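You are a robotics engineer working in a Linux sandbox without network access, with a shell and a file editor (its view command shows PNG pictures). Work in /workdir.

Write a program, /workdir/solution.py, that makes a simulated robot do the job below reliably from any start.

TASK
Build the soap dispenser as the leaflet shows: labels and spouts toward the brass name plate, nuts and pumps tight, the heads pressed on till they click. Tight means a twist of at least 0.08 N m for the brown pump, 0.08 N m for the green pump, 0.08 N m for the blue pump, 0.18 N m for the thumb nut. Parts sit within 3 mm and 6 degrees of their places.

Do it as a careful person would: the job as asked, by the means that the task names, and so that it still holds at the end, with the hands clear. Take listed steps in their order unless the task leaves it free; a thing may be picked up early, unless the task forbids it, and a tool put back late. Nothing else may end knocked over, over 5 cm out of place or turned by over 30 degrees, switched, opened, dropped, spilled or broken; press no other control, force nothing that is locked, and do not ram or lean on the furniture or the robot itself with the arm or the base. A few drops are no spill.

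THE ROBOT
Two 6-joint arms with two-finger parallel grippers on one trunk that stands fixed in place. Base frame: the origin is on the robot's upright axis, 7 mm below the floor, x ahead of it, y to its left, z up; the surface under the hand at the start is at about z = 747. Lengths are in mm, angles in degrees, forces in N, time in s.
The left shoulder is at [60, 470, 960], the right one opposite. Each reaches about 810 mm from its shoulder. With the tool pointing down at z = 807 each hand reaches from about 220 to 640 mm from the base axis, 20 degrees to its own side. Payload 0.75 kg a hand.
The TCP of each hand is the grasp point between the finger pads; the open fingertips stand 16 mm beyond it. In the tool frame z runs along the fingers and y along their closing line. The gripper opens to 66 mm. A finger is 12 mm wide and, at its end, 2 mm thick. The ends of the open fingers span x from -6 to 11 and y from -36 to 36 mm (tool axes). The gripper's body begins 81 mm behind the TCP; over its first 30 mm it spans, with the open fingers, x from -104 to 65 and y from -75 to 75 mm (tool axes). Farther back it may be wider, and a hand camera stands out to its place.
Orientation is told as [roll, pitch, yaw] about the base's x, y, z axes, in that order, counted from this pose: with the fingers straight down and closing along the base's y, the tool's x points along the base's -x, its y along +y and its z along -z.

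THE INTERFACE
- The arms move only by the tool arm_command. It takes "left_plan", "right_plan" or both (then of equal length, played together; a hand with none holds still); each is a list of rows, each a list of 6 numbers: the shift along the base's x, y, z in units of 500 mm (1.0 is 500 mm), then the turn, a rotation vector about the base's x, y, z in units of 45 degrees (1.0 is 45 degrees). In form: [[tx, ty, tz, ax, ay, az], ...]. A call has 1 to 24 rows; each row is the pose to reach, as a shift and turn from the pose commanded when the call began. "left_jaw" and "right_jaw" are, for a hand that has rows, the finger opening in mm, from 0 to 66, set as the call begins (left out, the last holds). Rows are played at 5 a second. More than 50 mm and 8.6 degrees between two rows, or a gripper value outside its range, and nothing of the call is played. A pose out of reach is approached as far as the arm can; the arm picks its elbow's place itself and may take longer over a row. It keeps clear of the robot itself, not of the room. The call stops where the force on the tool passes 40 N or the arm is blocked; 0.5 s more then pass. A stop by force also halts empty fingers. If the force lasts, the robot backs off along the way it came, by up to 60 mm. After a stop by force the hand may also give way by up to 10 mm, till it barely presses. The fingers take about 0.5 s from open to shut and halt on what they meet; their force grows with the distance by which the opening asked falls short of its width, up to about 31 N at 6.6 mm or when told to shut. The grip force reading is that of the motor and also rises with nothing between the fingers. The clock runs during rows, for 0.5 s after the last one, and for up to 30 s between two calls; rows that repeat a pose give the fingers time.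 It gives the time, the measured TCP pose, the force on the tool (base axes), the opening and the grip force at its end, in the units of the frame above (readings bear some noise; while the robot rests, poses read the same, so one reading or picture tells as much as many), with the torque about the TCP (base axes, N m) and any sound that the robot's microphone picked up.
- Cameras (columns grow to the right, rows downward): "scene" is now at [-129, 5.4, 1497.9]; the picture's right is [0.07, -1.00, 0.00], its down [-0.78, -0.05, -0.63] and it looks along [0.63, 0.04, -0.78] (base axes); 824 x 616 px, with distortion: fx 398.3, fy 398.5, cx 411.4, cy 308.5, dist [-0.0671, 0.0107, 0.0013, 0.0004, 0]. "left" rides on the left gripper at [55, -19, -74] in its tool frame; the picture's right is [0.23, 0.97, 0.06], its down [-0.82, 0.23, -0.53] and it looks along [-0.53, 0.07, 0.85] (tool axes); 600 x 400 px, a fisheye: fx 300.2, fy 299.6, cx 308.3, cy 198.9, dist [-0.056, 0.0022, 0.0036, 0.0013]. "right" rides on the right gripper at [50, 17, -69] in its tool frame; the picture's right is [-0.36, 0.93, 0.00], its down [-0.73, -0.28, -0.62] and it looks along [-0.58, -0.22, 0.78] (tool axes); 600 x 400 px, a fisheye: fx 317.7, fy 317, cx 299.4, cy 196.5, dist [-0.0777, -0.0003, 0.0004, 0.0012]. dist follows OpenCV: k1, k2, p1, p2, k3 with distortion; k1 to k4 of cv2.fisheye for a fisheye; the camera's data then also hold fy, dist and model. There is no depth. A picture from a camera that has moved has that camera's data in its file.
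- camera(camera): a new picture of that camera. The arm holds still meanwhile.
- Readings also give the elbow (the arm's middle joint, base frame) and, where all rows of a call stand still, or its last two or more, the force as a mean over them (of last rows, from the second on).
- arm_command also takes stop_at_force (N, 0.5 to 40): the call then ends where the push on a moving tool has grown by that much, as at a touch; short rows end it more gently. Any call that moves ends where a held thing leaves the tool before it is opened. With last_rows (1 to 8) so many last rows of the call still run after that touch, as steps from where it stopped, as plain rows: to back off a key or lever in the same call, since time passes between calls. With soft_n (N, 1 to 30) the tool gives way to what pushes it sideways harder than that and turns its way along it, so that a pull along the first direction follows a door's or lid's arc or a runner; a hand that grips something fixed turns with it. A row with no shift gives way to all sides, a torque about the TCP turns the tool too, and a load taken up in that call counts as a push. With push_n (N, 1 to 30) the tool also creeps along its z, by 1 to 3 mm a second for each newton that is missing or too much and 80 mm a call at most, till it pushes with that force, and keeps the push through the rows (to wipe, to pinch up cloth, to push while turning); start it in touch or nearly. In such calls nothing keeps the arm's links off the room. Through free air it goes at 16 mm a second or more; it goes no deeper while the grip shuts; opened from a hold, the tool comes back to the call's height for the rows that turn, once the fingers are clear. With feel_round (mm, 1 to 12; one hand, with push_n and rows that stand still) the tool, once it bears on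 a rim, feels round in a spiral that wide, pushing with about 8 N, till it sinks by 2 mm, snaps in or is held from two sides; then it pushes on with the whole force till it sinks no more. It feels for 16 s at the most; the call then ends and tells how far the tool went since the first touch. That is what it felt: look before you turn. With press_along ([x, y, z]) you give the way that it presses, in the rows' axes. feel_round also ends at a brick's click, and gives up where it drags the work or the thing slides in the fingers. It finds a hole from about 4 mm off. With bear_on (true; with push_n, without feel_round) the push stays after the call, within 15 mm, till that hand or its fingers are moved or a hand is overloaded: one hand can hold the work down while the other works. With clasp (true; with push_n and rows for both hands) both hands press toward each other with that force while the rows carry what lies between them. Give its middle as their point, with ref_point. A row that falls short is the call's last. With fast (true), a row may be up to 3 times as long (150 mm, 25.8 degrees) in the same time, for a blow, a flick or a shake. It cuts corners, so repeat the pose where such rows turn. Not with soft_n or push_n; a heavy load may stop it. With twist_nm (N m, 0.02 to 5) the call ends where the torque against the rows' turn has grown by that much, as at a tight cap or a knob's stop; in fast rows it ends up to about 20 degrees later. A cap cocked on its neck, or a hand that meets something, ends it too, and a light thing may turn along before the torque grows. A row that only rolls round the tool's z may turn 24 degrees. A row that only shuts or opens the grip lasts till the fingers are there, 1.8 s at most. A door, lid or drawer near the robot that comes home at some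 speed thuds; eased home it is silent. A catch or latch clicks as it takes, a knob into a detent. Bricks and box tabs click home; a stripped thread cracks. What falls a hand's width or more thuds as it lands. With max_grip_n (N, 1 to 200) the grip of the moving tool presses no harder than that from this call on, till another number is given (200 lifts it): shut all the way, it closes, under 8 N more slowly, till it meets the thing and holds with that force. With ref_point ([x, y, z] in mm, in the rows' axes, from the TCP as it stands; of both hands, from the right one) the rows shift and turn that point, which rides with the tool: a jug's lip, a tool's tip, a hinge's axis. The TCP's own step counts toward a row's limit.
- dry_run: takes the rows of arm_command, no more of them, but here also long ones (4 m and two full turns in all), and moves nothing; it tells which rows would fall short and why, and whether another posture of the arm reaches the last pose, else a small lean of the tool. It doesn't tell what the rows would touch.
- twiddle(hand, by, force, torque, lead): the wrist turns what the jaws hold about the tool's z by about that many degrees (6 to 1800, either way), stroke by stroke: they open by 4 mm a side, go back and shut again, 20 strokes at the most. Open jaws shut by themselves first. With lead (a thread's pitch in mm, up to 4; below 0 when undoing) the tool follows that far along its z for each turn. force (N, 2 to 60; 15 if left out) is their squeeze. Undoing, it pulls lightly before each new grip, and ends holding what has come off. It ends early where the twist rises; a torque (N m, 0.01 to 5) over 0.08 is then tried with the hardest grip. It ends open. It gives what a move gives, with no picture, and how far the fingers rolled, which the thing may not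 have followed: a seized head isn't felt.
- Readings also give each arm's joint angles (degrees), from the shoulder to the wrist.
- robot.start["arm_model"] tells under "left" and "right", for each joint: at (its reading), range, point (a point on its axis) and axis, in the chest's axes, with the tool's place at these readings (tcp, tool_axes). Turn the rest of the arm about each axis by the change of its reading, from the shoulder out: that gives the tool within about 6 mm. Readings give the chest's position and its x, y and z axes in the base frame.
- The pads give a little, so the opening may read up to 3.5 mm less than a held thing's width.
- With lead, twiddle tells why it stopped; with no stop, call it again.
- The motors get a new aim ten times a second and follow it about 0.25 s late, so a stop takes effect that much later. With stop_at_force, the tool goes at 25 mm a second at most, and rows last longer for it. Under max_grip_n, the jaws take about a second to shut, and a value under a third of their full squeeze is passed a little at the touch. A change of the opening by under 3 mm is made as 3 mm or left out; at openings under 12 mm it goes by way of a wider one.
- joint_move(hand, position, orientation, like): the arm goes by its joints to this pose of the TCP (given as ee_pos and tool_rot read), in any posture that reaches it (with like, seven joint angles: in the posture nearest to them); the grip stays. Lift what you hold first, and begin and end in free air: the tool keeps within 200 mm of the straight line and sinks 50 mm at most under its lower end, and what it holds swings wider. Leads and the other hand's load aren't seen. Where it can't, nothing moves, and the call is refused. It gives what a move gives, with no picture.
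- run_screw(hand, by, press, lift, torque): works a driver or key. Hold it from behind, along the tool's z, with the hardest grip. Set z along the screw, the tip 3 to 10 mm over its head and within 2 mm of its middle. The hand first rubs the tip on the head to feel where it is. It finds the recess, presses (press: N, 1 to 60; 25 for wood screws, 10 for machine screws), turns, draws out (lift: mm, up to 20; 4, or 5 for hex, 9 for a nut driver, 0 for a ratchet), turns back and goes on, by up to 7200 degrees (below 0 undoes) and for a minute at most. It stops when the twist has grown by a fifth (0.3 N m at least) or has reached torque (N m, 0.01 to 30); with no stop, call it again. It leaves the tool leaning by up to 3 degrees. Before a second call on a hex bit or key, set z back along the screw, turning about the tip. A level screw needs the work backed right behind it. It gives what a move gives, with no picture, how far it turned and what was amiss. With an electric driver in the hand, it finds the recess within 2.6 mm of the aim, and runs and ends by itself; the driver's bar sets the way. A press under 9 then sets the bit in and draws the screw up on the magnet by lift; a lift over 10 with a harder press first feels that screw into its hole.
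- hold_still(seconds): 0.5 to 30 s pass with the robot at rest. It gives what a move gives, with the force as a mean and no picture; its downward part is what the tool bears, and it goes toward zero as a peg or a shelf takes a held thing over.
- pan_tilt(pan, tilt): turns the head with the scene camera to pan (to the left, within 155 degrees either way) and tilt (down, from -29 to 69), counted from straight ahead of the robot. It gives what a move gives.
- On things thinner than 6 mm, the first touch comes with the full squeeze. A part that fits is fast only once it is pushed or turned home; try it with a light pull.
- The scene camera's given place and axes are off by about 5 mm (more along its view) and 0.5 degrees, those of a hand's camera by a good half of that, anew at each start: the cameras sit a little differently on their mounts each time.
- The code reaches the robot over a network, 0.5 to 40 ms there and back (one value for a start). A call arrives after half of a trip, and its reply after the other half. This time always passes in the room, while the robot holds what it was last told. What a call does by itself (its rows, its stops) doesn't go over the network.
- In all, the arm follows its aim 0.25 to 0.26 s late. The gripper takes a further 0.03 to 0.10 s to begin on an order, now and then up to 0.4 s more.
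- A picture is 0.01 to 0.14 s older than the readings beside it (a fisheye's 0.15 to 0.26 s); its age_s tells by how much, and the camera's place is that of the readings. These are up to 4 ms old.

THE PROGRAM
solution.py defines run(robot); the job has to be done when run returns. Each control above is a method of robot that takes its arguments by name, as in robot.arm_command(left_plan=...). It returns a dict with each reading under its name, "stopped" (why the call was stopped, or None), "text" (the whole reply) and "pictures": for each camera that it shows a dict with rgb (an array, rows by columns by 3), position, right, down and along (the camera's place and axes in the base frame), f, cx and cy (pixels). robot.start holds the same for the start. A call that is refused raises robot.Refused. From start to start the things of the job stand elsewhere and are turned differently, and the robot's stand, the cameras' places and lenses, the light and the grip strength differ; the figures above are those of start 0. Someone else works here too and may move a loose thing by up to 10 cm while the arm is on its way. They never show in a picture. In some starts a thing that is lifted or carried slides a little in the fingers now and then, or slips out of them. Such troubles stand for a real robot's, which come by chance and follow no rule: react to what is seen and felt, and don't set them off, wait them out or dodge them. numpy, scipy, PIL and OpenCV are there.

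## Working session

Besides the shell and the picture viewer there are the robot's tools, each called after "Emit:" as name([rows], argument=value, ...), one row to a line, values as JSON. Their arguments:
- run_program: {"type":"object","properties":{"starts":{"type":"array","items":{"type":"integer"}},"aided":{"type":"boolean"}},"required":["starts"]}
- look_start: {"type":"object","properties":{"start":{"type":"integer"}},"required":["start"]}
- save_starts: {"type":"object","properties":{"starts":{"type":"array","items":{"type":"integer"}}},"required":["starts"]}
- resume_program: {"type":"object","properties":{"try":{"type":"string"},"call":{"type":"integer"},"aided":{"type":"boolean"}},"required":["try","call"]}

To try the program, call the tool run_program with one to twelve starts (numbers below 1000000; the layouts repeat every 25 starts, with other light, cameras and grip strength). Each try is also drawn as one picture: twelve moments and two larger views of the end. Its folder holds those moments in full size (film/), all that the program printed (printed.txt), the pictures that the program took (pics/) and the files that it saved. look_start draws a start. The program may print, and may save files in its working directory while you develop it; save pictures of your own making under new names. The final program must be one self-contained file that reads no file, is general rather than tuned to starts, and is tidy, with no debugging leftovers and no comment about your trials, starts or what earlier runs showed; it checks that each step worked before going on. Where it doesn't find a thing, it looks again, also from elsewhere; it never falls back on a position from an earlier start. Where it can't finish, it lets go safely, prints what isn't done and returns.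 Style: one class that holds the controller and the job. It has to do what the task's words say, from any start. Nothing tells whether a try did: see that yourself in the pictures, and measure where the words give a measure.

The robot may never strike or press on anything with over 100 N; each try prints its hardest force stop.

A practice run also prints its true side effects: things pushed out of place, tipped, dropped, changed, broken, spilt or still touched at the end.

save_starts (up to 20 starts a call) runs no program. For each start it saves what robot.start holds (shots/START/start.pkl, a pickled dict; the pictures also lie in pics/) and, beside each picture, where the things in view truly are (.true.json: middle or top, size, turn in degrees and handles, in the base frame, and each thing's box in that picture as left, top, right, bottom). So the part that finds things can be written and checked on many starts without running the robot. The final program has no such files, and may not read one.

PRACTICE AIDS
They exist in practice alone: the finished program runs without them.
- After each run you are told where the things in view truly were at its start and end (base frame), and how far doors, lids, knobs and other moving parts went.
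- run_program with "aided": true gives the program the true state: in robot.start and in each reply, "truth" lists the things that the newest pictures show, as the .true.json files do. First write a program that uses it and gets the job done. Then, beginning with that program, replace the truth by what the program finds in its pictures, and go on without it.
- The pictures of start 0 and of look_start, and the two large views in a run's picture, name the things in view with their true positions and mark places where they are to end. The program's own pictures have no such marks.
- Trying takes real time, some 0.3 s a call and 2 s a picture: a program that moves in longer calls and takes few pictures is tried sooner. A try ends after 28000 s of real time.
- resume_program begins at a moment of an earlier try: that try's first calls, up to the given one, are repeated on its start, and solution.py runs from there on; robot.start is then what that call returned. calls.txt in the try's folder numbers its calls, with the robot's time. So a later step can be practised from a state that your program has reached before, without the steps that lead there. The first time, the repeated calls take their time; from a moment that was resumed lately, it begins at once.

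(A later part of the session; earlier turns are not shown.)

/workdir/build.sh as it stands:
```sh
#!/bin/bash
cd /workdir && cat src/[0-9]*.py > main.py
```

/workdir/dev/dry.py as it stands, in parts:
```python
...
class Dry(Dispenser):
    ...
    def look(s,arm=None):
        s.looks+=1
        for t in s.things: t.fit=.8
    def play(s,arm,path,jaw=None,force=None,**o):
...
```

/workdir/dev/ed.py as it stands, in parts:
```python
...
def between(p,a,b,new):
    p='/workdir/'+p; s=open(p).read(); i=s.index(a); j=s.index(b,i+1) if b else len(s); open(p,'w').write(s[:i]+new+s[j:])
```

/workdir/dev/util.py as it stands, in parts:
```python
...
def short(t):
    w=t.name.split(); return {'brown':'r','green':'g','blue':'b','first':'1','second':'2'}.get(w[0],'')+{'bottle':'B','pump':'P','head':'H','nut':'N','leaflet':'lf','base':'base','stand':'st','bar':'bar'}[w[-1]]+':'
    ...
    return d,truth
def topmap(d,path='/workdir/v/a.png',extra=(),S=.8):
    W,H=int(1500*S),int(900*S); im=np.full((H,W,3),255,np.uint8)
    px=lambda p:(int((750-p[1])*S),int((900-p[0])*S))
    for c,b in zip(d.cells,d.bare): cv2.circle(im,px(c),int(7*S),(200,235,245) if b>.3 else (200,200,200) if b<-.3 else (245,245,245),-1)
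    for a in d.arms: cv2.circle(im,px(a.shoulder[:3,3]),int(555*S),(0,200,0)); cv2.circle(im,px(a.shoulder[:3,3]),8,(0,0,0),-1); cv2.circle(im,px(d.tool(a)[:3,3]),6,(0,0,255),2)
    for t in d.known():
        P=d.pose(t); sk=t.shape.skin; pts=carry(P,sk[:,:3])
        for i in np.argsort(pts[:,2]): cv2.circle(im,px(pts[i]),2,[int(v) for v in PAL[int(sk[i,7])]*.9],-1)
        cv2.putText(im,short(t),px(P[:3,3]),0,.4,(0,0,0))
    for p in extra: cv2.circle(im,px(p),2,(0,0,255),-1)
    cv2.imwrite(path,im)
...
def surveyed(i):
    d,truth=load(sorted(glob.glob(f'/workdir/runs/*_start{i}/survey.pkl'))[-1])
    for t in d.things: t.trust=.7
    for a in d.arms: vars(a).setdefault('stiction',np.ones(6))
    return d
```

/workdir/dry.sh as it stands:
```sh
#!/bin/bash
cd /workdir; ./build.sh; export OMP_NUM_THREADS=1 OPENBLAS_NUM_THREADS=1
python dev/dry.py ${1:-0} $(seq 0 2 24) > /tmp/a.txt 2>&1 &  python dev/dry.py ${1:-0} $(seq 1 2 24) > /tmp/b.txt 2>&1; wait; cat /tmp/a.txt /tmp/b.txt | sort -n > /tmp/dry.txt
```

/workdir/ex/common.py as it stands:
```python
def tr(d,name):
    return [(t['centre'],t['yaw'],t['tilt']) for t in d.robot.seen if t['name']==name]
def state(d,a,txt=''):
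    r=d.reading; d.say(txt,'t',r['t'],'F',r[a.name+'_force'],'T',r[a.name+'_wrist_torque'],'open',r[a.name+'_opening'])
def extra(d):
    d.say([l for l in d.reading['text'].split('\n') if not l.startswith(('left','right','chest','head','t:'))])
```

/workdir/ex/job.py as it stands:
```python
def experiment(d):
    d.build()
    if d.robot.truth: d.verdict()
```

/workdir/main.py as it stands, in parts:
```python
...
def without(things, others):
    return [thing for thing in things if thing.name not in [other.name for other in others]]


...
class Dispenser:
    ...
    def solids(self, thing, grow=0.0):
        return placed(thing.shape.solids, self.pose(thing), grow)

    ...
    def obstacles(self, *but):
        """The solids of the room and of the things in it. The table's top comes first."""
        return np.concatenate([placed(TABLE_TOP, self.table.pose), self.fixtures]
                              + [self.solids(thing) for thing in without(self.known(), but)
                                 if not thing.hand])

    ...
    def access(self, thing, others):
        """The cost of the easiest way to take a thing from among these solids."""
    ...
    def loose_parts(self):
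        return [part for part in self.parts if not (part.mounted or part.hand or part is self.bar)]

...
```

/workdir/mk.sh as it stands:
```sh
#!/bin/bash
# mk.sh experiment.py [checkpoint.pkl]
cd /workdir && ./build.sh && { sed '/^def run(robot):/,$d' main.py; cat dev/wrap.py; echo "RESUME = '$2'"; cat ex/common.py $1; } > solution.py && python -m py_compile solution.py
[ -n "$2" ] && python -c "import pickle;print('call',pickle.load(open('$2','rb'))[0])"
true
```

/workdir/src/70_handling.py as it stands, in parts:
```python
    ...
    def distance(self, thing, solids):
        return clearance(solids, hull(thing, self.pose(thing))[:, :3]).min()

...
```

```bash
cd /workdir && pkill -f dry.py; sed -i 's/for t in s.things: t.fit=.8/for t in s.things: t.fit=t.trust=.8/' dev/dry.py; sleep 1; ./dry.sh 0; cut -c1-250 /tmp/dry.txt
```

```text
0 OK cpu 7 moves 17 rows 3236 site0[0 0]0.4 st:r3.2 2N:r3.7 st:r0.9 rB:l1.0 gB:l0.8 bB:l1.0 bar:l1.9 1N:r3.1 2N:r5.3 rP:r3.6 gP:r3.3 bP:r5.1 bP:r2.8 rH:l0.9 gH:r2.9 gH:l1.1 bH:r2.9
1 OK cpu 13 moves 19 rows 2900 site0[-120  -45]3.4 1N:r1.9 st:r7.6 gP:r6.1 st:r2.1 base:l1.1 site0[-45 -15]1.6 base:l0.9 site-116[0 0]0.1 rB:l0.7 gB:l0.6 bB:l0.9 bar:l1.6 1N:r1.9 2N:l4.3 rP:r4.2 gP:r3.7 bP:r3.1 rH:r2.5 gH:l1.4 bH:l7.0 bH:l1.2
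2 OK cpu 10 moves 20 rows 3386 site-116[-15  90]2.8 st:r5.8 bP:r6.9 st:r2.6 base:l1.4 site116[0 0]0.8 rB:l3.9 rB:l0.7 gB:l0.8 bB:l0.8 bar:l2.0 1N:r1.9 2N:r3.2 2N:l3.1 rP:r8.9 rP:r3.7 gP:r3.8 bP:r3.2 rH:r2.5 rH:l1.6 gH:r2.3 bH:r1.1
3 OK cpu 13 moves 19 rows 3000 site-116[ 30 165]2.9 base:l0.7 site116[-45  30]1.8 base:l1.0 site-116[0 0]0.2 rB:l0.8 gB:l0.7 bB:l0.8 bar:l2.1 1N:l1.6 2N:r3.0 2N:l2.6 rP:r4.9 rP:l3.9 gP:l4.0 bP:r6.0 bP:l4.9 rH:r2.1 rH:l0.9 gH:l1.1 bH:r2.1 bH:l1.2
4 OK cpu 8 moves 17 rows 2908 site-116[-15 -30]2.4 st:r4.4 rP:r5.6 bH:r4.2 st:r1.2 base:r0.8 site-116[0 0]0.1 rB:l0.9 gB:l0.9 bB:l0.7 bar:l1.6 1N:r1.8 2N:l2.0 rP:r4.4 gP:r8.3 bP:r4.1 rH:r1.0 gH:r1.1 bH:r1.7
5 OK cpu 11 moves 19 rows 3318 site0[-75  30]2.7 1N:r2.4 st:r5.2 rP:r3.8 st:r1.1 base:r1.2 site-116[0 0]0.7 rB:l0.9 gB:l0.8 bB:l1.8 bB:l0.8 bar:l1.7 1N:r2.0 2N:l4.3 rP:r3.2 gP:r7.0 bP:r3.8 rH:r3.9 rH:r3.1 gH:l2.4 bH:r2.9
6 OK cpu 13 moves 20 rows 3258 site116[-60  90]2.4 st:r4.0 rP:r7.5 bP:r5.4 st:r0.9 base:r0.9 site116[-30  30]1.8 base:r1.0 site-116[0 0]0.1 rB:l1.0 gB:l0.8 bB:l0.8 bar:l1.9 1N:r2.3 2N:l1.9 rP:l3.6 gP:r3.8 bP:r3.5 rH:l1.1 gH:r2.9 gH:l1.9 bH:r2.8 bH:l2
7 OK cpu 15 moves 19 rows 3036 site0[ -30 -105]5.9 gP:r6.9 base:r1.5 site0[-15 -45]4.2 base:r1.2 site0[0 0]2.3 rB:r0.8 gB:l3.0 gB:r1.2 bB:l3.0 bB:r1.4 bar:l4.2 bar:r4.2 1N:r1.7 2N:r1.6 rP:r3.9 gP:r4.3 gP:r5.1 bP:r3.3 rH:r0.9 gH:r0.7 bH:r0.8
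8 OK cpu 18 moves 20 rows 3346 site0[-60 195]4.3 rB:l1.8 base:r1.6 site0[-30 120]2.5 base:l1.4 site-116[-30  45]1.8 base:l1.0 site-116[0 0]0.1 rB:l0.9 gB:l0.8 bB:l0.8 bar:l1.6 1N:r2.3 2N:r4.0 2N:l4.3 rP:r3.7 gP:r5.9 gP:l4.4 bP:r7.5 bP:l4.0 rH:l1.6 gH
9 OK cpu 13 moves 17 rows 2954 site116[ -60 -120]3.5 rP:l4.4 base:l0.9 site116[-30 -45]1.7 base:l0.8 site-116[0 0]0.1 rB:l0.8 gB:l0.8 bB:l0.8 bar:l1.9 1N:r2.9 2N:l4.4 rP:l3.4 gP:r3.6 bP:r8.9 bP:r3.1 rH:r3.1 rH:l1.0 gH:l0.8 bH:l1.3
10 OK cpu 9 moves 16 rows 2826 site0[-75  45]2.3 base:l1.3 site0[0 0]0.2 rB:l0.8 gB:l0.8 bB:l0.8 bar:l9.5 1N:r4.6 2N:r4.1 2N:l4.8 rP:l5.0 rP:l3.8 gP:r4.7 bP:r3.9 rH:r3.5 rH:l2.5 gH:r1.4 bH:l3.5
11 OK cpu 17 moves 20 rows 3090 site-116[-45  30]4.9 2N:r2.1 base:r0.9 site-116[0 0]2.2 rB:r1.3 gB:l4.4 gB:r2.6 bB:r8.7 bB:r1.5 bar:l6.0 bar:r7.9 bar:r1.6 1N:r5.2 2N:r1.4 gP:r5.3 rP:r4.7 rP:r3.0 gP:r5.0 bP:r3.2 rH:r1.5 gH:r3.1 bH:r0.9
12 OK cpu 15 moves 24 rows 3636 site0[-90  90]4.6 gB:l1.8 st:r4.2 rP:r5.1 rH:r8.4 bH:l2.5 st:r1.1 base:l2.2 site0[-30  60]1.9 base:l1.3 site116[0 0]0.1 rB:l0.8 gB:l0.8 bB:l0.9 bar:l1.8 1N:r2.3 2N:r4.1 2N:l4.2 rP:r4.7 rP:l4.0 gP:l4.9 gP:l3.2 bP:r4.2 r
13 OK cpu 12 moves 19 rows 3284 site116[-120   30]2.8 st:r7.0 rP:r6.0 st:r4.9 base:l1.8 site116[-45  15]2.0 base:l1.0 site-116[0 0]0.1 rB:l0.8 gB:l0.8 bB:l0.8 bar:l1.6 1N:r1.8 2N:r5.7 rP:r3.3 gP:r5.8 gP:r3.2 bP:r3.7 rH:r0.9 gH:r1.8 gH:r1.2 bH:r2.4
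14 OK cpu 11 moves 20 rows 3348 site116[-90  45]2.9 st:r3.5 rP:r5.9 gB:l2.8 gP:l7.3 bP:r5.4 st:r1.1 base:l1.4 site-116[0 0]1.1 rB:l0.9 gB:l0.9 bB:l0.9 bar:l1.9 1N:l1.9 2N:r4.0 rP:l3.4 gP:l3.2 bP:r3.6 rH:r1.9 rH:l1.1 gH:l0.8 bH:l2.9
15 OK cpu 14 moves 17 rows 2903 site0[-165   30]3.6 base:r1.7 site0[-45  45]2.2 base:l1.3 site116[0 0]0.2 rB:l0.7 gB:l1.8 gB:l0.8 bB:l0.8 bar:l1.6 1N:l4.7 2N:r5.8 2N:l4.4 rP:r3.5 gP:r3.6 bP:r6.7 rH:r1.0 gH:r1.7 bH:r14.8 bH:l3.4
16 OK cpu 12 moves 21 rows 3386 site-116[-75  30]2.7 rP:r7.0 st:r3.5 gP:r4.4 st:r0.9 base:l1.3 site116[0 0]0.8 rB:l4.6 rB:l0.7 gB:l1.7 bB:l2.6 bB:l1.1 bar:l1.7 1N:r2.9 2N:l2.9 rP:r3.8 gP:r3.3 bP:r4.2 bP:r3.2 rH:r3.1 rH:l2.5 gH:r2.4 bH:r0.9
17 OK cpu 20 moves 22 rows 3545 site-116[ 90 225]4.8 gB:l1.7 base:l1.0 site-116[ 75 165]3.1 base:l0.7 site116[ 0 45]1.8 base:l0.9 site-116[0 0]0.1 rB:l0.8 gB:l0.8 bB:l0.7 bar:l1.7 1N:r3.3 2N:r4.1 2N:l4.4 rP:r4.9 rP:l3.4 gP:r5.0 gP:l3.9 bP:r6.1 bP:r3.
18 OK cpu 13 moves 18 rows 2990 site-116[-75 -90]4.8 st:r3.7 bP:r4.6 st:r1.8 base:l1.0 site-116[-30 -45]3.6 base:l0.8 site-116[0 0]1.5 rB:r0.9 gB:l3.6 bB:l3.7 bB:r2.6 bar:l3.3 1N:r1.9 2N:r2.1 rP:r4.4 gP:r4.1 bP:r4.0 rH:r1.5 gH:r2.7 bH:r1.1
19 OK cpu 13 moves 20 rows 3206 site116[-150  -60]3.9 rP:r7.4 st:r3.3 gP:r4.7 st:r0.9 base:r1.8 site0[-30 -30]2.9 base:r1.1 site-116[0 0]0.2 rB:l1.0 gB:l1.1 bB:l6.3 bB:r2.5 bar:l2.1 1N:r3.9 2N:r1.7 rP:r3.0 gP:r6.6 bP:r4.4 rH:r1.0 gH:l6.4 gH:l0.9 bH:l
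20 OK cpu 8 moves 14 rows 2410 site116[-75  45]2.7 bH:l1.9 base:l1.4 site0[0 0]0.2 rB:l0.9 gB:l0.9 bB:l0.9 bar:l2.2 1N:r3.0 2N:l3.2 rP:l4.2 gP:r3.6 bP:l3.4 rH:l1.2 gH:l0.9 bH:l0.7
21 OK cpu 13 moves 17 rows 3026 site0[-150  -30]2.8 st:r7.2 rP:r14.5 st:r5.4 base:l1.6 site0[-90 -15]2.2 base:r1.1 site0[0 0]0.2 rB:l1.3 gB:l0.8 bB:l1.5 bar:l1.6 1N:r1.8 2N:r2.8 rP:r3.2 gP:r3.4 bP:r6.5 rH:r0.7 gH:r0.6 bH:r1.7
22 OK cpu 19 moves 24 rows 3650 site-116[-210    0]7.0 st:r5.4 rP:r8.4 gP:r7.9 rH:r3.0 st:r2.6 base:l3.8 site-116[-120 -165]4.0 base:l1.7 site-116[-75 -90]3.1 base:l1.8 site-116[-15 -30]2.4 base:r1.1 site-116[0 0]0.3 rB:l1.8 gB:l1.4 bB:l0.9 bar:l2.0 
23 OK cpu 21 moves 24 rows 3536 site116[ 15 285]7.1 rB:l2.3 bB:l3.2 base:r2.1 site-116[ 30 210]4.0 base:l1.0 site116[ 15 120]3.1 base:l1.0 site116[ 0 45]2.4 base:l0.9 site0[0 0]0.2 rB:l0.8 gB:l2.3 bB:l1.1 bar:l1.7 1N:r3.7 1N:l2.5 2N:r4.1 2N:l2.8 rP:r
24 OK cpu 12 moves 16 rows 2594 site-116[ -30 -150]4.9 rH:r2.4 base:r1.8 site-116[-15 -60]3.0 base:r1.0 site-116[0 0]1.1 rB:l4.0 rB:r1.3 gB:l2.2 bB:l1.9 bar:l2.7 1N:l1.7 2N:r1.8 rP:r4.4 gP:r3.9 bP:r3.0 rH:r0.6 gH:r0.9 bH:r0.6
```

```bash
cd /workdir && cat > dev/t35.py <<'E'
from util import *
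ims=[]
for i in (0,1,2,4,5,6,12,13,14,16,18,19,21,22):
    d=surveyed(i); d.site=d.base.pose; out=[]
    for t in d.loose_parts():
        a=d.access(t,d.obstacles(t,*d.loose_parts()))
        if a>3.5: out.append(f'{short(t)}{a:.1f}/nost {d.access(t,d.obstacles(t,d.stand,*d.loose_parts())):.1f}/nobase {d.access(t,d.obstacles(t,d.base,*d.loose_parts())):.1f}')
    print(i,*out)
    topmap(d,f'/tmp/m{i}.png',S=.6); ims.append(cv2.imread(f'/tmp/m{i}.png')[70:450,330:800]); cv2.putText(ims[-1],str(i),(5,20),0,.7,(0,0,255),2)
cv2.imwrite('/workdir/v/a.png',np.vstack([np.hstack(ims[k:k+4]) for k in (0,4,8)]))
E
cd dev; python t35.py
```

```text
0 2N:inf/nost 1.5/nobase inf
1 gP:8.2/nost 0.9/nobase 8.2 rH:inf/nost 2.7/nobase 1.7
2 bP:inf/nost 1.8/nobase inf
4 rP:inf/nost 0.9/nobase inf bH:inf/nost 1.7/nobase inf
5 rP:7.2/nost 0.5/nobase 7.3
6 rP:5.0/nost 0.5/nobase 5.0 bP:inf/nost 1.3/nobase inf
12 rP:inf/nost 0.3/nobase inf rH:inf/nost 2.7/nobase inf
13 rP:inf/nost 1.4/nobase inf
14 rP:inf/nost 1.0/nobase 2.4
16 gP:inf/nost 0.4/nobase inf
18 bP:8.4/nost 0.3/nobase 8.4
19 gP:inf/nost 0.5/nobase inf
21 rP:inf/nost 6.1/nobase inf
22 rP:inf/nost 2.4/nobase inf gP:inf/nost 1.3/nobase inf
```

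View /workdir/v/a.png

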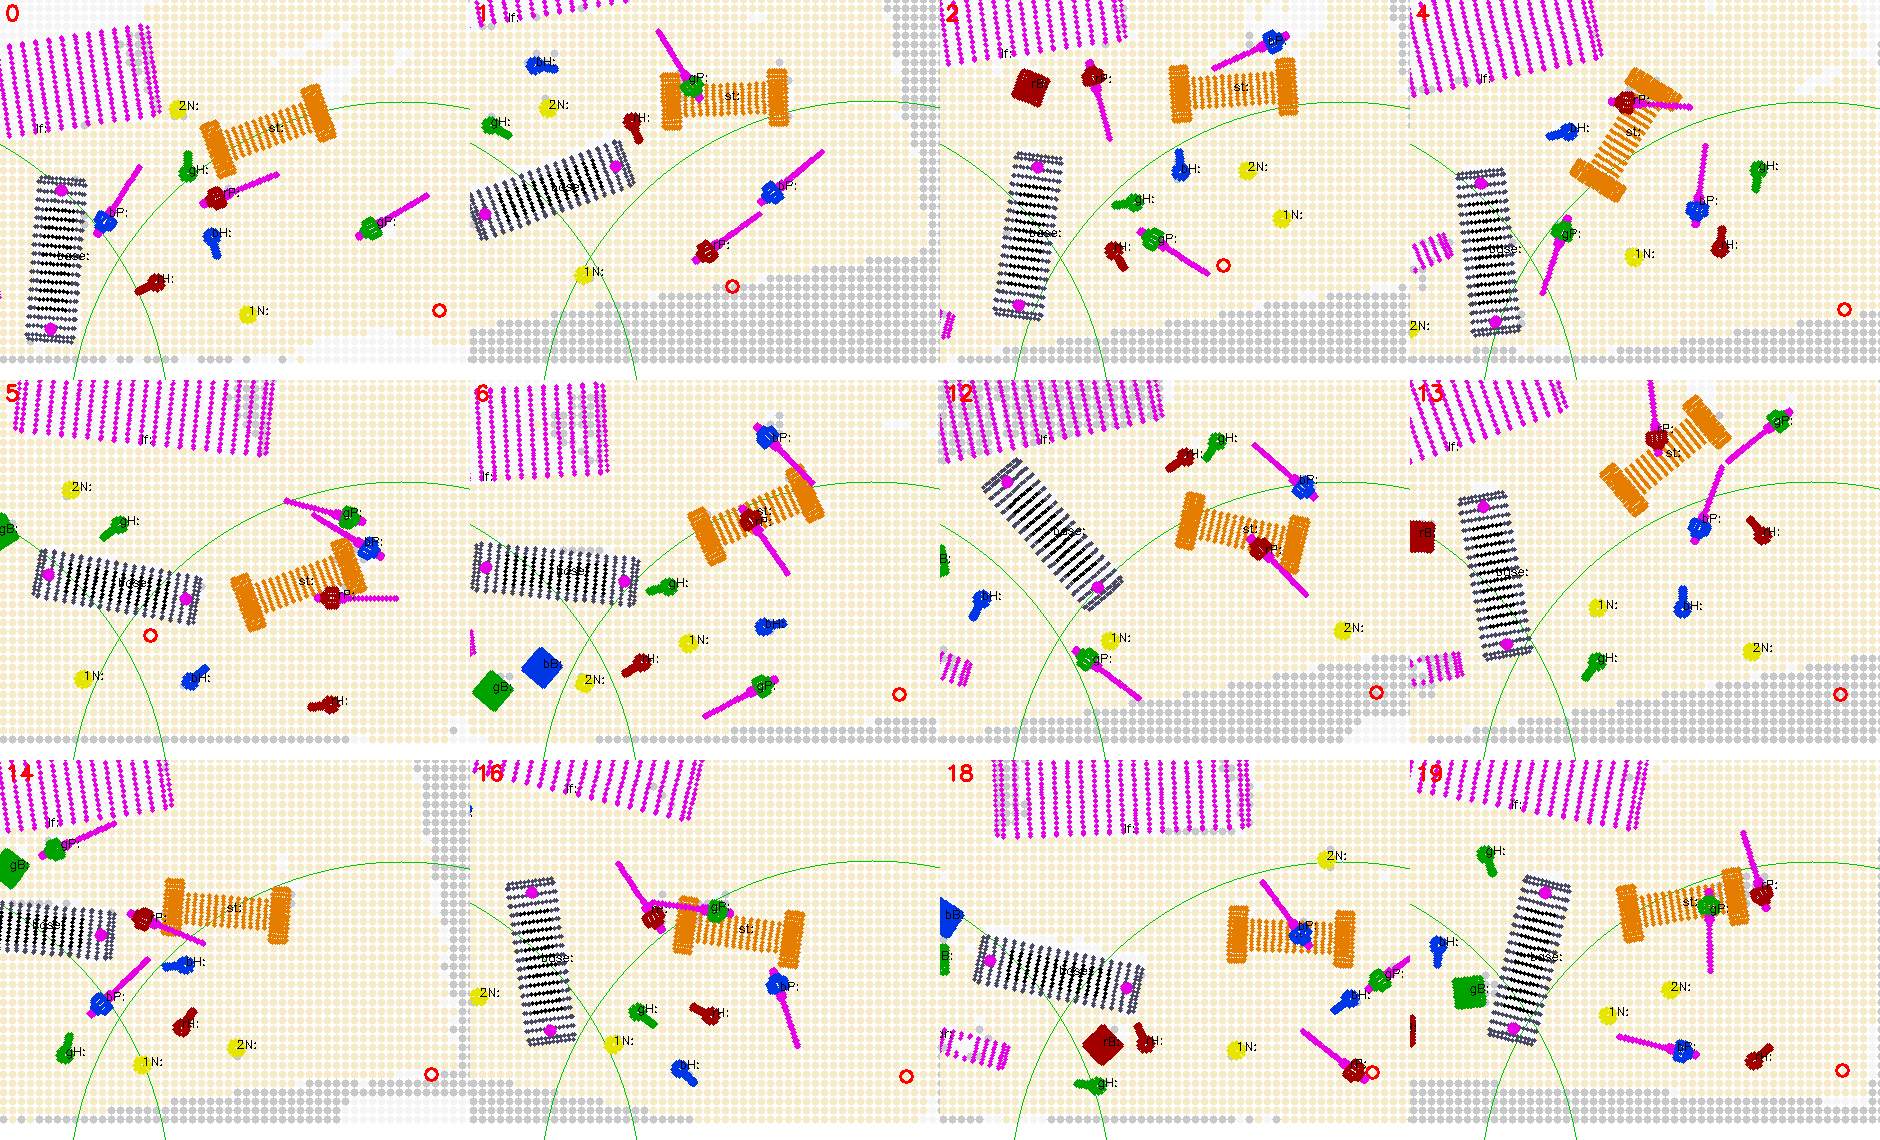

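```bash
cd /workdir && ./e <<'E'
between('src/70_handling.py','''        """The neighbour that keeps''','''        for gone in''','''        """The neighbour that keeps the hands off a thing, if any. The stand is the last resort."""
        cost = min(self.access(thing, self.obstacles(thing)), 15)
        movable = self.loose_parts() + [self.stand] * int(cost + 2 * self.mishaps > 9)
        others = sorted(without(movable, (thing, *waiting)),
                        key=lambda other: self.distance(thing, self.solids(other)))[:5]
''')
E
sed -n '/def blocker/,/def restore/p' src/70_handling.py; ./mk.sh ex/job.py
```

```text
    def blocker(self, thing, waiting):
        """The neighbour that keeps the hands off a thing, if any. The stand is the last resort."""
        cost = min(self.access(thing, self.obstacles(thing)), 15)
        movable = self.loose_parts() + [self.stand] * int(cost + 2 * self.mishaps > 9)
        others = sorted(without(movable, (thing, *waiting)),
                        key=lambda other: self.distance(thing, self.solids(other)))[:5]
        for gone in [[other] for other in others] + [others[:count] for count in range(2, 6)]:
            if cost > 3.5 and gone and self.access(thing, self.obstacles(thing, *gone)) < cost - 2.5:
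                return gone[-1]
        return None

    def restore_stand(self):
```

Emit:
run_program(starts=[27,28,30,31,32,33,35,61,41,42,47,49], aided=true)

```text
start 27: the program ran to its end; ended at 1863 s after 1244 calls; force stops 0; side effects: none; picture: runs/039_start27/film.png
truly, at the start (base frame, mm): dispenser base middle [396.0, 54.0, 802.0], turned 172.0 degrees; brown bottle middle [643.0, 50.0, 802.0], turned -112.0 degrees; green bottle middle [574.0, 253.0, 802.0], turned -53.0 degrees; blue bottle middle [630.0, 445.0, 802.0], turned 14.0 degrees; lock bar middle [276.0, 311.0, 758.0], turned -104.0 degrees; brown pump middle [620.0, -64.0, 757.0], turned -165.0 degrees; brown pump head middle [361.0, -94.0, 751.0], turned -59.0 degrees; green pump middle [369.0, -188.0, 757.0], turned -122.0 degrees; green pump head middle [449.0, -111.0, 751.0], turned -173.0 degrees; blue pump middle [701.0, -313.0, 757.0], turned 113.0 degrees; blue pump head middle [514.0, -198.0, 751.0], turned 94.0 degrees; thumb nut middle [425.0, -367.0, 749.0], turned 139.0 degrees; thumb nut middle [504.0, -310.0, 749.0], turned -92.0 degrees; bar rest middle [275.0, 308.0, 748.0], turned -83.0 degrees; pump stand middle [638.0, -287.0, 796.0], turned -86.0 degrees
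truly, at the end (base frame, mm): dispenser base middle [387.0, 104.0, 802.0], turned -165.0 degrees; brown bottle middle [447.0, 120.0, 814.0], turned -165.0 degrees; green bottle middle [387.0, 104.0, 814.0], turned -165.0 degrees; blue bottle middle [327.0, 88.0, 814.0], turned -165.0 degrees; lock bar middle [387.0, 103.0, 851.0], turned 15.0 degrees; brown pump middle [447.0, 120.0, 830.0], turned -97.0 degrees; brown pump head middle [444.0, 132.0, 897.0], turned -164.0 degrees; green pump middle [387.0, 104.0, 830.0], turned -75.0 degrees; green pump head middle [384.0, 115.0, 897.0], turned -165.0 degrees; blue pump middle [327.0, 88.0, 830.0], turned -107.0 degrees; blue pump head middle [324.0, 99.0, 897.0], turned -166.0 degrees; thumb nut middle [276.0, 73.0, 862.0], turned 60.0 degrees; thumb nut middle [499.0, 134.0, 862.0], turned -125.0 degrees; bar rest middle [275.0, 308.0, 748.0], turned -83.0 degrees

start 28: the program ran to its end; ended at 1707 s after 1008 calls; force stops 0; side effects: none; picture: runs/039_start28/film.png
truly, at the start (base frame, mm): dispenser base middle [519.0, 157.0, 792.0], turned -46.0 degrees; brown bottle middle [613.0, 536.0, 792.0], turned -20.0 degrees; green bottle middle [311.0, 187.0, 792.0], turned -31.0 degrees; blue bottle middle [364.0, 338.0, 792.0], turned -178.0 degrees; lock bar middle [281.0, 422.0, 748.0], turned 86.0 degrees; brown pump middle [415.0, -75.0, 747.0], turned -147.0 degrees; brown pump head middle [358.0, -180.0, 741.0], turned 175.0 degrees; green pump middle [351.0, 39.0, 747.0], turned -152.0 degrees; green pump head middle [289.0, -70.0, 741.0], turned 157.0 degrees; blue pump middle [602.0, -246.0, 747.0], turned 154.0 degrees; blue pump head middle [320.0, -287.0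, 741.0], turned 40.0 degrees; thumb nut middle [518.0, -378.0, 739.0], turned -156.0 degrees; thumb nut middle [300.0, 102.0, 739.0], turned -160.0 degrees; pump stand middle [538.0, -111.0, 786.0], turned -117.0 degrees
truly, at the end (base frame, mm): dispenser base middle [459.0, 244.0, 792.0], turned -78.0 degrees; brown bottle middle [447.0, 305.0, 804.0], turned -80.0 degrees; green bottle middle [459.0, 245.0, 804.0], turned -79.0 degrees; blue bottle middle [472.0, 184.0, 804.0], turned -80.0 degrees; lock bar middle [459.0, 245.0, 842.0], turned 102.0 degrees; brown pump middle [447.0, 305.0, 821.0], turned 158.0 degrees; brown pump head middle [435.0, 302.0, 887.0], turned -77.0 degrees; green pump middle [459.0, 245.0, 821.0], turned 142.0 degrees; green pump head middle [448.0, 241.0, 887.0], turned -74.0 degrees; blue pump middle [472.0, 184.0, 821.0], turned -143.0 degrees; blue pump head middle [461.0, 181.0, 887.0], turned -76.0 degrees; thumb nut middle [483.0, 131.0, 853.0], turned 102.0 degrees; thumb nut middle [435.0, 358.0, 853.0], turned -90.0 degrees; bar rest middle [283.0, 416.0, 738.0], turned -87.0 degrees

start 30: the program ran to its end; ended at 1700 s after 932 calls; force stops 1, the hardest at 49 N; side effects: ds pump brown is still touched; picture: runs/039_start30/film.png
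truly, at the start (base frame, mm): dispenser base middle [439.0, 4.0, 792.0], turned -100.0 degrees; brown bottle middle [477.0, 389.0, 792.0], turned -15.0 degrees; green bottle middle [529.0, 202.0, 792.0], turned -147.0 degrees; blue bottle middle [680.0, 416.0, 792.0], turned -132.0 degrees; lock bar middle [341.0, 364.0, 748.0], turned 96.0 degrees; brown pump middle [422.0, -394.0, 747.0], turned 180.0 degrees; brown pump head middle [243.0, -340.0, 741.0], turned -173.0 degrees; green pump middle [566.0, -340.0, 747.0], turned 75.0 degrees; green pump head middle [535.0, 10.0, 741.0], turned -142.0 degrees; blue pump middle [525.0, -379.0, 747.0], turned -32.0 degrees; blue pump head middle [289.0, -126.0, 741.0], turned 42.0 degrees; thumb nut middle [285.0, 60.0, 739.0], turned 15.0 degrees; thumb nut middle [600.0, 81.0, 739.0], turned -177.0 degrees; pump stand middle [444.0, -298.0, 786.0], turned -70.0 degrees; bar rest middle [341.0, 359.0, 738.0], turned -84.0 degrees
truly, at the end (base frame, mm): dispenser base middle [534.0, 228.0, 764.0], turned -102.0 degrees; brown bottle middle [559.0, 286.0, 761.0], turned -102.0 degrees; green bottle middle [546.0, 225.0, 761.0], turned -102.0 degrees; blue bottle middle [534.0, 166.0, 761.0], turned -102.0 degrees; lock bar middle [581.0, 217.0, 753.0], turned -102.0 degrees; brown pump middle [576.0, 396.0, 799.0], turned 151.0 degrees; brown pump head middle [243.0, -340.0, 741.0], turned -173.0 degrees; green pump middle [566.0, -340.0, 747.0], turned 75.0 degrees; green pump head middle [535.0, 10.0, 741.0], turned -142.0 degrees; blue pump middle [525.0, -379.0, 747.0], turned -32.0 degrees; blue pump head middle [289.0, -126.0, 741.0], turned 42.0 degrees; thumb nut middle [569.0, 103.0, 750.0], turned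 -109.0 degrees; thumb nut middle [616.0, 330.0, 750.0], turned -82.0 degrees; bar rest middle [341.0, 364.0, 738.0], turned -82.0 degrees; pump stand middle [444.0, -298.0, 786.0], turned -70.0 degrees

start 31: the program ran to its end; ended at 3007 s after 921 calls; force stops 0; side effects: none; picture: runs/039_start31/film.png
truly, at the start (base frame, mm): dispenser base middle [461.0, 60.0, 801.0], turned -96.0 degrees; brown bottle middle [456.0, 309.0, 801.0], turned 151.0 degrees; green bottle middle [269.0, 164.0, 801.0], turned 140.0 degrees; blue bottle middle [307.0, 82.0, 801.0], turned 139.0 degrees; lock bar middle [328.0, 327.0, 757.0], turned -81.0 degrees; brown pump middle [518.0, -288.0, 756.0], turned -145.0 degrees; brown pump head middle [309.0, -74.0, 750.0], turned -147.0 degrees; green pump middle [257.0, -247.0, 756.0], turned 118.0 degrees; green pump head middle [439.0, -117.0, 750.0], turned -166.0 degrees; blue pump middle [661.0, -320.0, 756.0], turned -136.0 degrees; blue pump head middle [377.0, -298.0, 750.0], turned 12.0 degrees; thumb nut middle [280.0, 12.0, 748.0], turned 90.0 degrees; thumb nut middle [347.0, -161.0, 748.0], turned -51.0 degrees; bar rest middle [323.0, 324.0, 747.0], turned -91.0 degrees; pump stand middle [561.0, -273.0, 795.0], turned -66.0 degrees; leaflet middle [713.0, 189.0, 873.0], turned -87.0 degrees
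truly, at the end (base frame, mm): dispenser base middle [461.0, 60.0, 801.0], turned -96.0 degrees; brown bottle middle [456.0, 309.0, 801.0], turned 151.0 degrees; green bottle middle [269.0, 164.0, 801.0], turned 140.0 degrees; blue bottle middle [307.0, 82.0, 801.0], turned 139.0 degrees; lock bar middle [328.0, 327.0, 757.0], turned -81.0 degrees; brown pump middle [518.0, -288.0, 756.0], turned -145.0 degrees; brown pump head middle [309.0, -74.0, 750.0], turned -147.0 degrees; green pump middle [257.0, -247.0, 756.0], turned 118.0 degrees; green pump head middle [439.0, -117.0, 750.0], turned -166.0 degrees; blue pump middle [661.0, -320.0, 756.0], turned -136.0 degrees; blue pump head middle [377.0, -298.0, 750.0], turned 12.0 degrees; thumb nut middle [280.0, 12.0, 748.0], turned 90.0 degrees; thumb nut middle [347.0, -161.0, 748.0], turned -51.0 degrees; bar rest middle [323.0, 324.0, 747.0], turned -91.0 degrees

start 32: the program ran to its end; ended at 1511 s after 976 calls; force stops 0; side effects: none; picture: runs/039_start32/film.png
truly, at the start (base frame, mm): dispenser base middle [543.0, -98.0, 791.0], turned 120.0 degrees; brown bottle middle [291.0, -90.0, 791.0], turned -151.0 degrees; green bottle middle [584.0, 334.0, 791.0], turned -74.0 degrees; blue bottle middle [486.0, 326.0, 791.0], turned 19.0 degrees; lock bar middle [302.0, 187.0, 747.0], turned 101.0 degrees; brown pump middle [273.0, -302.0, 746.0], turned 83.0 degrees; brown pump head middle [436.0, -288.0, 740.0], turned -137.0 degrees; green pump middle [501.0, -266.0, 746.0], turned 43.0 degrees; green pump head middle [391.0, -566.0, 740.0], turned -55.0 degrees; blue pump middle [315.0, -257.0, 746.0], turned -113.0 degrees; blue pump head middle [329.0, -532.0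, 740.0], turned 90.0 degrees; thumb nut middle [370.0, -81.0, 738.0], turned 75.0 degrees; thumb nut middle [371.0, -242.0, 738.0], turned 6.0 degrees; pump stand middle [541.0, -446.0, 785.0], turned -39.0 degrees; bar rest middle [303.0, 182.0, 737.0], turned -77.0 degrees; leaflet middle [771.0, -153.0, 863.0], turned -92.0 degrees
truly, at the end (base frame, mm): dispenser base middle [499.0, -191.0, 791.0], turned 125.0 degrees; brown bottle middle [535.0, -242.0, 803.0], turned 124.0 degrees; green bottle middle [499.0, -191.0, 803.0], turned 124.0 degrees; blue bottle middle [463.0, -141.0, 803.0], turned 123.0 degrees; lock bar middle [497.0, -191.0, 841.0], turned -55.0 degrees; brown pump middle [535.0, -242.0, 820.0], turned -165.0 degrees; brown pump head middle [544.0, -235.0, 886.0], turned 125.0 degrees; green pump middle [499.0, -191.0, 820.0], turned -151.0 degrees; green pump head middle [508.0, -184.0, 886.0], turned 126.0 degrees; blue pump middle [463.0, -141.0, 820.0], turned 124.0 degrees; blue pump head middle [473.0, -134.0, 887.0], turned 124.0 degrees; thumb nut middle [432.0, -97.0, 852.0], turned -145.0 degrees; thumb nut middle [565.0, -286.0, 852.0], turned 34.0 degrees; pump stand middle [541.0, -446.0, 785.0], turned -39.0 degrees; coffee spoon middle [256.0, 782.0, 747.0], turned -86.0 degrees; green tea carton middle [370.0, 815.0, 764.0], turned -82.0 degrees

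start 33: the program ran to its end; ended at 1856 s after 1239 calls; force stops 0; side effects: none; picture: runs/039_start33/film.png
truly, at the start (base frame, mm): dispenser base middle [486.0, -59.0, 810.0], turned 64.0 degrees; brown bottle middle [493.0, 192.0, 811.0], turned -149.0 degrees; green bottle middle [553.0, 467.0, 811.0], turned -26.0 degrees; blue bottle middle [453.0, 457.0, 811.0], turned -110.0 degrees; lock bar middle [295.0, 250.0, 767.0], turned -104.0 degrees; brown pump middle [428.0, -510.0, 766.0], turned 134.0 degrees; brown pump head middle [344.0, -127.0, 760.0], turned 28.0 degrees; green pump middle [499.0, -500.0, 766.0], turned -14.0 degrees; green pump head middle [367.0, -303.0, 760.0], turned -107.0 degrees; blue pump middle [620.0, -462.0, 766.0], turned 69.0 degrees; blue pump head middle [276.0, -23.0, 760.0], turned 125.0 degrees; thumb nut middle [313.0, -389.0, 758.0], turned -168.0 degrees; thumb nut middle [333.0, -208.0, 758.0], turned -26.0 degrees; bar rest middle [299.0, 251.0, 757.0], turned -117.0 degrees; pump stand middle [520.0, -355.0, 805.0], turned -68.0 degrees
truly, at the end (base frame, mm): dispenser base middle [398.0, 107.0, 810.0], turned 57.0 degrees; brown bottle middle [364.0, 55.0, 823.0], turned 57.0 degrees; green bottle middle [398.0, 107.0, 823.0], turned 55.0 degrees; blue bottle middle [431.0, 159.0, 823.0], turned 56.0 degrees; lock bar middle [398.0, 106.0, 860.0], turned 57.0 degrees; brown pump middle [364.0, 55.0, 839.0], turned -149.0 degrees; brown pump head middle [374.0, 49.0, 906.0], turned 58.0 degrees; green pump middle [398.0, 107.0, 839.0], turned -151.0 degrees; green pump head middle [408.0, 101.0, 906.0], turned 58.0 degrees; blue pump middle [431.0, 159.0, 839.0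], turned -11.0 degrees; blue pump head middle [441.0, 153.0, 906.0], turned 58.0 degrees; thumb nut middle [334.0, 10.0, 871.0], turned -36.0 degrees; thumb nut middle [461.0, 204.0, 871.0], turned 104.0 degrees; pump stand middle [520.0, -355.0, 805.0], turned -68.0 degrees; bar rest middle [299.0, 251.0, 757.0], turned -117.0 degrees; coffee spoon middle [275.0, 861.0, 766.0], turned -87.0 degrees

start 35: the program ran to its end; ended at 1928 s after 1065 calls; force stops 1, the hardest at 41 N; side effects: none; picture: runs/039_start35/film.png
truly, at the start (base frame, mm): dispenser base middle [439.0, -2.0, 798.0], turned -114.0 degrees; brown bottle middle [325.0, 539.0, 798.0], turned 49.0 degrees; green bottle middle [428.0, 308.0, 798.0], turned -149.0 degrees; blue bottle middle [527.0, 260.0, 798.0], turned -101.0 degrees; lock bar middle [236.0, 299.0, 754.0], turned -79.0 degrees; brown pump middle [602.0, 152.0, 753.0], turned -128.0 degrees; brown pump head middle [468.0, -281.0, 747.0], turned -4.0 degrees; green pump middle [457.0, -175.0, 753.0], turned 39.0 degrees; green pump head middle [423.0, -373.0, 747.0], turned 156.0 degrees; blue pump middle [356.0, -284.0, 753.0], turned 80.0 degrees; blue pump head middle [577.0, 5.0, 747.0], turned -160.0 degrees; thumb nut middle [568.0, -114.0, 745.0], turned -45.0 degrees; thumb nut middle [310.0, -127.0, 745.0], turned -13.0 degrees; pump stand middle [605.0, -282.0, 792.0], turned -105.0 degrees; bar rest middle [238.0, 304.0, 744.0], turned -73.0 degrees
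truly, at the end (base frame, mm): dispenser base middle [374.0, 66.0, 798.0], turned -115.0 degrees; brown bottle middle [400.0, 122.0, 810.0], turned -116.0 degrees; green bottle middle [374.0, 66.0, 810.0], turned -117.0 degrees; blue bottle middle [348.0, 9.0, 810.0], turned -117.0 degrees; lock bar middle [374.0, 66.0, 847.0], turned 65.0 degrees; brown pump middle [400.0, 122.0, 826.0], turned 118.0 degrees; brown pump head middle [184.0, 101.0, 747.0], turned -95.0 degrees; green pump middle [374.0, 66.0, 826.0], turned 172.0 degrees; green pump head middle [423.0, -373.0, 747.0], turned 156.0 degrees; blue pump middle [348.0, 9.0, 826.0], turned -153.0 degrees; blue pump head middle [577.0, 5.0, 747.0], turned -160.0 degrees; thumb nut middle [423.0, 171.0, 858.0], turned 35.0 degrees; thumb nut middle [325.0, -39.0, 858.0], turned 82.0 degrees; bar rest middle [238.0, 304.0, 744.0], turned -73.0 degrees

start 61: the program ran to its end; ended at 1534 s after 1029 calls; force stops 0; side effects: none; picture: runs/039_start61/film.png
truly, at the start (base frame, mm): dispenser base middle [427.0, -187.0, 807.0], turned -95.0 degrees; brown bottle middle [558.0, -97.0, 807.0], turned -100.0 degrees; green bottle middle [537.0, 150.0, 807.0], turned 27.0 degrees; blue bottle middle [555.0, 42.0, 807.0], turned 0.0 degrees; lock bar middle [394.0, 188.0, 763.0], turned -104.0 degrees; brown pump middle [498.0, -606.0, 762.0], turned -115.0 degrees; brown pump head middle [226.0, -386.0, 756.0], turned 114.0 degrees; green pump middle [539.0, -512.0, 762.0], turned -92.0 degrees; green pump head middle [220.0, -510.0, 756.0], turned -143.0 degrees; blue pump middle [329.0, -438.0, 762.0], turned 64.0 degrees; blue pump head middle [572.0, -183.0, 756.0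], turned -107.0 degrees; thumb nut middle [325.0, -87.0, 754.0], turned 41.0 degrees; thumb nut middle [350.0, -129.0, 754.0], turned 104.0 degrees; pump stand middle [420.0, -507.0, 801.0], turned -106.0 degrees; bar rest middle [397.0, 192.0, 753.0], turned -124.0 degrees
truly, at the end (base frame, mm): dispenser base middle [403.0, -163.0, 807.0], turned -84.0 degrees; brown bottle middle [396.0, -102.0, 819.0], turned -86.0 degrees; green bottle middle [403.0, -163.0, 819.0], turned -86.0 degrees; blue bottle middle [410.0, -225.0, 819.0], turned -85.0 degrees; lock bar middle [403.0, -164.0, 857.0], turned 96.0 degrees; brown pump middle [396.0, -102.0, 836.0], turned 120.0 degrees; brown pump head middle [385.0, -103.0, 903.0], turned -85.0 degrees; green pump middle [403.0, -163.0, 836.0], turned -6.0 degrees; green pump head middle [391.0, -164.0, 903.0], turned -84.0 degrees; blue pump middle [410.0, -225.0, 836.0], turned -53.0 degrees; blue pump head middle [398.0, -226.0, 903.0], turned -84.0 degrees; thumb nut middle [415.0, -278.0, 868.0], turned -37.0 degrees; thumb nut middle [391.0, -48.0, 868.0], turned 121.0 degrees; pump stand middle [420.0, -507.0, 801.0], turned -106.0 degrees

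start 41: the program ran to its end; ended at 1768 s after 1172 calls; force stops 0; side effects: none; picture: runs/039_start41/film.png
truly, at the start (base frame, mm): dispenser base middle [446.0, 85.0, 806.0], turned -172.0 degrees; brown bottle middle [771.0, 318.0, 806.0], turned 67.0 degrees; green bottle middle [569.0, 339.0, 806.0], turned 128.0 degrees; blue bottle middle [687.0, 230.0, 806.0], turned -17.0 degrees; lock bar middle [454.0, 380.0, 762.0], turned 117.0 degrees; brown pump middle [553.0, -80.0, 761.0], turned 33.0 degrees; brown pump head middle [361.0, -187.0, 755.0], turned 153.0 degrees; green pump middle [536.0, -165.0, 761.0], turned 81.0 degrees; green pump head middle [355.0, -85.0, 755.0], turned -39.0 degrees; blue pump middle [369.0, -321.0, 761.0], turned -162.0 degrees; blue pump head middle [260.0, -154.0, 755.0], turned -44.0 degrees; thumb nut middle [387.0, 187.0, 753.0], turned 24.0 degrees; thumb nut middle [308.0, -35.0, 753.0], turned -16.0 degrees; pump stand middle [495.0, -243.0, 800.0], turned -97.0 degrees; bar rest middle [453.0, 382.0, 752.0], turned -81.0 degrees
truly, at the end (base frame, mm): dispenser base middle [396.0, 103.0, 806.0], turned -157.0 degrees; brown bottle middle [453.0, 129.0, 818.0], turned -157.0 degrees; green bottle middle [396.0, 103.0, 818.0], turned -158.0 degrees; blue bottle middle [339.0, 79.0, 818.0], turned -157.0 degrees; lock bar middle [395.0, 103.0, 856.0], turned -157.0 degrees; brown pump middle [453.0, 129.0, 835.0], turned -76.0 degrees; brown pump head middle [448.0, 139.0, 901.0], turned -156.0 degrees; green pump middle [396.0, 103.0, 835.0], turned 108.0 degrees; green pump head middle [391.0, 114.0, 901.0], turned -156.0 degrees; blue pump middle [339.0, 79.0, 835.0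], turned -41.0 degrees; blue pump head middle [335.0, 90.0, 901.0], turned -157.0 degrees; thumb nut middle [503.0, 149.0, 867.0], turned 24.0 degrees; thumb nut middle [290.0, 57.0, 867.0], turned -50.0 degrees; bar rest middle [453.0, 382.0, 752.0], turned -81.0 degrees; pump stand middle [495.0, -251.0, 800.0], turned -98.0 degrees

start 42: the program ran to its end; ended at 1522 s after 923 calls; force stops 0; side effects: none; picture: runs/039_start42/film.png
truly, at the start (base frame, mm): dispenser base middle [380.0, -64.0, 800.0], turned -95.0 degrees; brown bottle middle [300.0, 396.0, 800.0], turned 17.0 degrees; green bottle middle [379.0, 119.0, 800.0], turned 50.0 degrees; blue bottle middle [395.0, 282.0, 800.0], turned -97.0 degrees; lock bar middle [263.0, 206.0, 756.0], turned -93.0 degrees; brown pump middle [286.0, -55.0, 755.0], turned -143.0 degrees; brown pump head middle [265.0, 18.0, 749.0], turned -175.0 degrees; green pump middle [310.0, -314.0, 755.0], turned -73.0 degrees; green pump head middle [472.0, -493.0, 749.0], turned 56.0 degrees; blue pump middle [497.0, -169.0, 755.0], turned 78.0 degrees; blue pump head middle [272.0, -189.0, 749.0], turned -154.0 degrees; thumb nut middle [205.0, -163.0, 747.0], turned 162.0 degrees; thumb nut middle [301.0, -395.0, 747.0], turned 6.0 degrees; pump stand middle [503.0, -335.0, 794.0], turned -77.0 degrees; bar rest middle [265.0, 205.0, 746.0], turned -81.0 degrees
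truly, at the end (base frame, mm): dispenser base middle [346.0, -77.0, 800.0], turned -78.0 degrees; brown bottle middle [333.0, -16.0, 812.0], turned -80.0 degrees; green bottle middle [346.0, -77.0, 812.0], turned -79.0 degrees; blue bottle middle [358.0, -138.0, 812.0], turned -79.0 degrees; lock bar middle [345.0, -76.0, 850.0], turned 102.0 degrees; brown pump middle [333.0, -16.0, 829.0], turned -123.0 degrees; brown pump head middle [322.0, -19.0, 895.0], turned -77.0 degrees; green pump middle [346.0, -77.0, 829.0], turned -154.0 degrees; green pump head middle [334.0, -79.0, 895.0], turned -78.0 degrees; blue pump middle [358.0, -138.0, 829.0], turned -70.0 degrees; blue pump head middle [347.0, -140.0, 896.0], turned -76.0 degrees; thumb nut middle [322.0, 37.0, 861.0], turned 42.0 degrees; thumb nut middle [369.0, -190.0, 861.0], turned 25.0 degrees; pump stand middle [503.0, -335.0, 794.0], turned -77.0 degrees; bar rest middle [264.0, 205.0, 746.0], turned -81.0 degrees

start 47: the program ran to its end; ended at 1559 s after 1027 calls; force stops 0; side effects: none; picture: runs/039_start47/film.png
truly, at the start (base frame, mm): dispenser base middle [533.0, 43.0, 802.0], turned -166.0 degrees; brown bottle middle [524.0, 378.0, 803.0], turned 29.0 degrees; green bottle middle [617.0, 163.0, 803.0], turned 170.0 degrees; blue bottle middle [555.0, 248.0, 803.0], turned -63.0 degrees; lock bar middle [320.0, 221.0, 759.0], turned -91.0 degrees; brown pump middle [703.0, -267.0, 758.0], turned -150.0 degrees; brown pump head middle [357.0, -75.0, 752.0], turned -163.0 degrees; green pump middle [570.0, -91.0, 758.0], turned -107.0 degrees; green pump head middle [657.0, 231.0, 752.0], turned -9.0 degrees; blue pump middle [372.0, -173.0, 758.0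], turned -177.0 degrees; blue pump head middle [519.0, -363.0, 752.0], turned -37.0 degrees; thumb nut middle [529.0, -260.0, 750.0], turned 75.0 degrees; thumb nut middle [478.0, 232.0, 750.0], turned 116.0 degrees; bar rest middle [315.0, 221.0, 749.0], turned -83.0 degrees; pump stand middle [602.0, -161.0, 797.0], turned -36.0 degrees
truly, at the end (base frame, mm): dispenser base middle [423.0, 88.0, 802.0], turned -141.0 degrees; brown bottle middle [471.0, 127.0, 815.0], turned -141.0 degrees; green bottle middle [423.0, 88.0, 815.0], turned -143.0 degrees; blue bottle middle [375.0, 49.0, 815.0], turned -143.0 degrees; lock bar middle [423.0, 88.0, 852.0], turned 40.0 degrees; brown pump middle [471.0, 127.0, 831.0], turned 52.0 degrees; brown pump head middle [464.0, 136.0, 898.0], turned -140.0 degrees; green pump middle [423.0, 88.0, 831.0], turned -87.0 degrees; green pump head middle [416.0, 97.0, 898.0], turned -141.0 degrees; blue pump middle [375.0, 49.0, 831.0], turned -53.0 degrees; blue pump head middle [368.0, 58.0, 898.0], turned -142.0 degrees; thumb nut middle [513.0, 161.0, 863.0], turned 105.0 degrees; thumb nut middle [333.0, 15.0, 863.0], turned 38.0 degrees; bar rest middle [315.0, 221.0, 749.0], turned -83.0 degrees

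start 49: the program ran to its end; ended at 1613 s after 1044 calls; force stops 0; side effects: none; picture: runs/039_start49/film.png
truly, at the start (base frame, mm): dispenser base middle [405.0, -22.0, 795.0], turned -154.0 degrees; brown bottle middle [561.0, 62.0, 796.0], turned -148.0 degrees; green bottle middle [573.0, 343.0, 796.0], turned 140.0 degrees; blue bottle middle [661.0, 163.0, 796.0], turned 174.0 degrees; lock bar middle [408.0, 216.0, 752.0], turned -65.0 degrees; brown pump middle [260.0, -245.0, 751.0], turned 91.0 degrees; brown pump head middle [401.0, -115.0, 745.0], turned 114.0 degrees; green pump middle [545.0, -371.0, 750.0], turned 71.0 degrees; green pump head middle [345.0, -470.0, 745.0], turned -1.0 degrees; blue pump middle [272.0, -355.0, 751.0], turned 152.0 degrees; blue pump head middle [452.0, -419.0, 745.0], turned 25.0 degrees; thumb nut middle [327.0, 163.0, 743.0], turned -53.0 degrees; thumb nut middle [406.0, -297.0, 743.0], turned 47.0 degrees; pump stand middle [569.0, -314.0, 790.0], turned -91.0 degrees; bar rest middle [412.0, 216.0, 742.0], turned -82.0 degrees
truly, at the end (base frame, mm): dispenser base middle [377.0, -107.0, 795.0], turned 167.0 degrees; brown bottle middle [438.0, -121.0, 808.0], turned 166.0 degrees; green bottle middle [377.0, -107.0, 808.0], turned 165.0 degrees; blue bottle middle [316.0, -93.0, 808.0], turned 167.0 degrees; lock bar middle [376.0, -106.0, 845.0], turned 167.0 degrees; brown pump middle [438.0, -121.0, 824.0], turned 19.0 degrees; brown pump head middle [440.0, -109.0, 891.0], turned 168.0 degrees; green pump middle [377.0, -107.0, 824.0], turned -137.0 degrees; green pump head middle [379.0, -96.0, 891.0], turned 167.0 degrees; blue pump middle [316.0, -93.0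, 824.0], turned 151.0 degrees; blue pump head middle [318.0, -81.0, 891.0], turned 169.0 degrees; thumb nut middle [264.0, -82.0, 856.0], turned 166.0 degrees; thumb nut middle [490.0, -133.0, 856.0], turned -8.0 degrees; pump stand middle [517.0, -476.0, 790.0], turned -93.0 degrees
```

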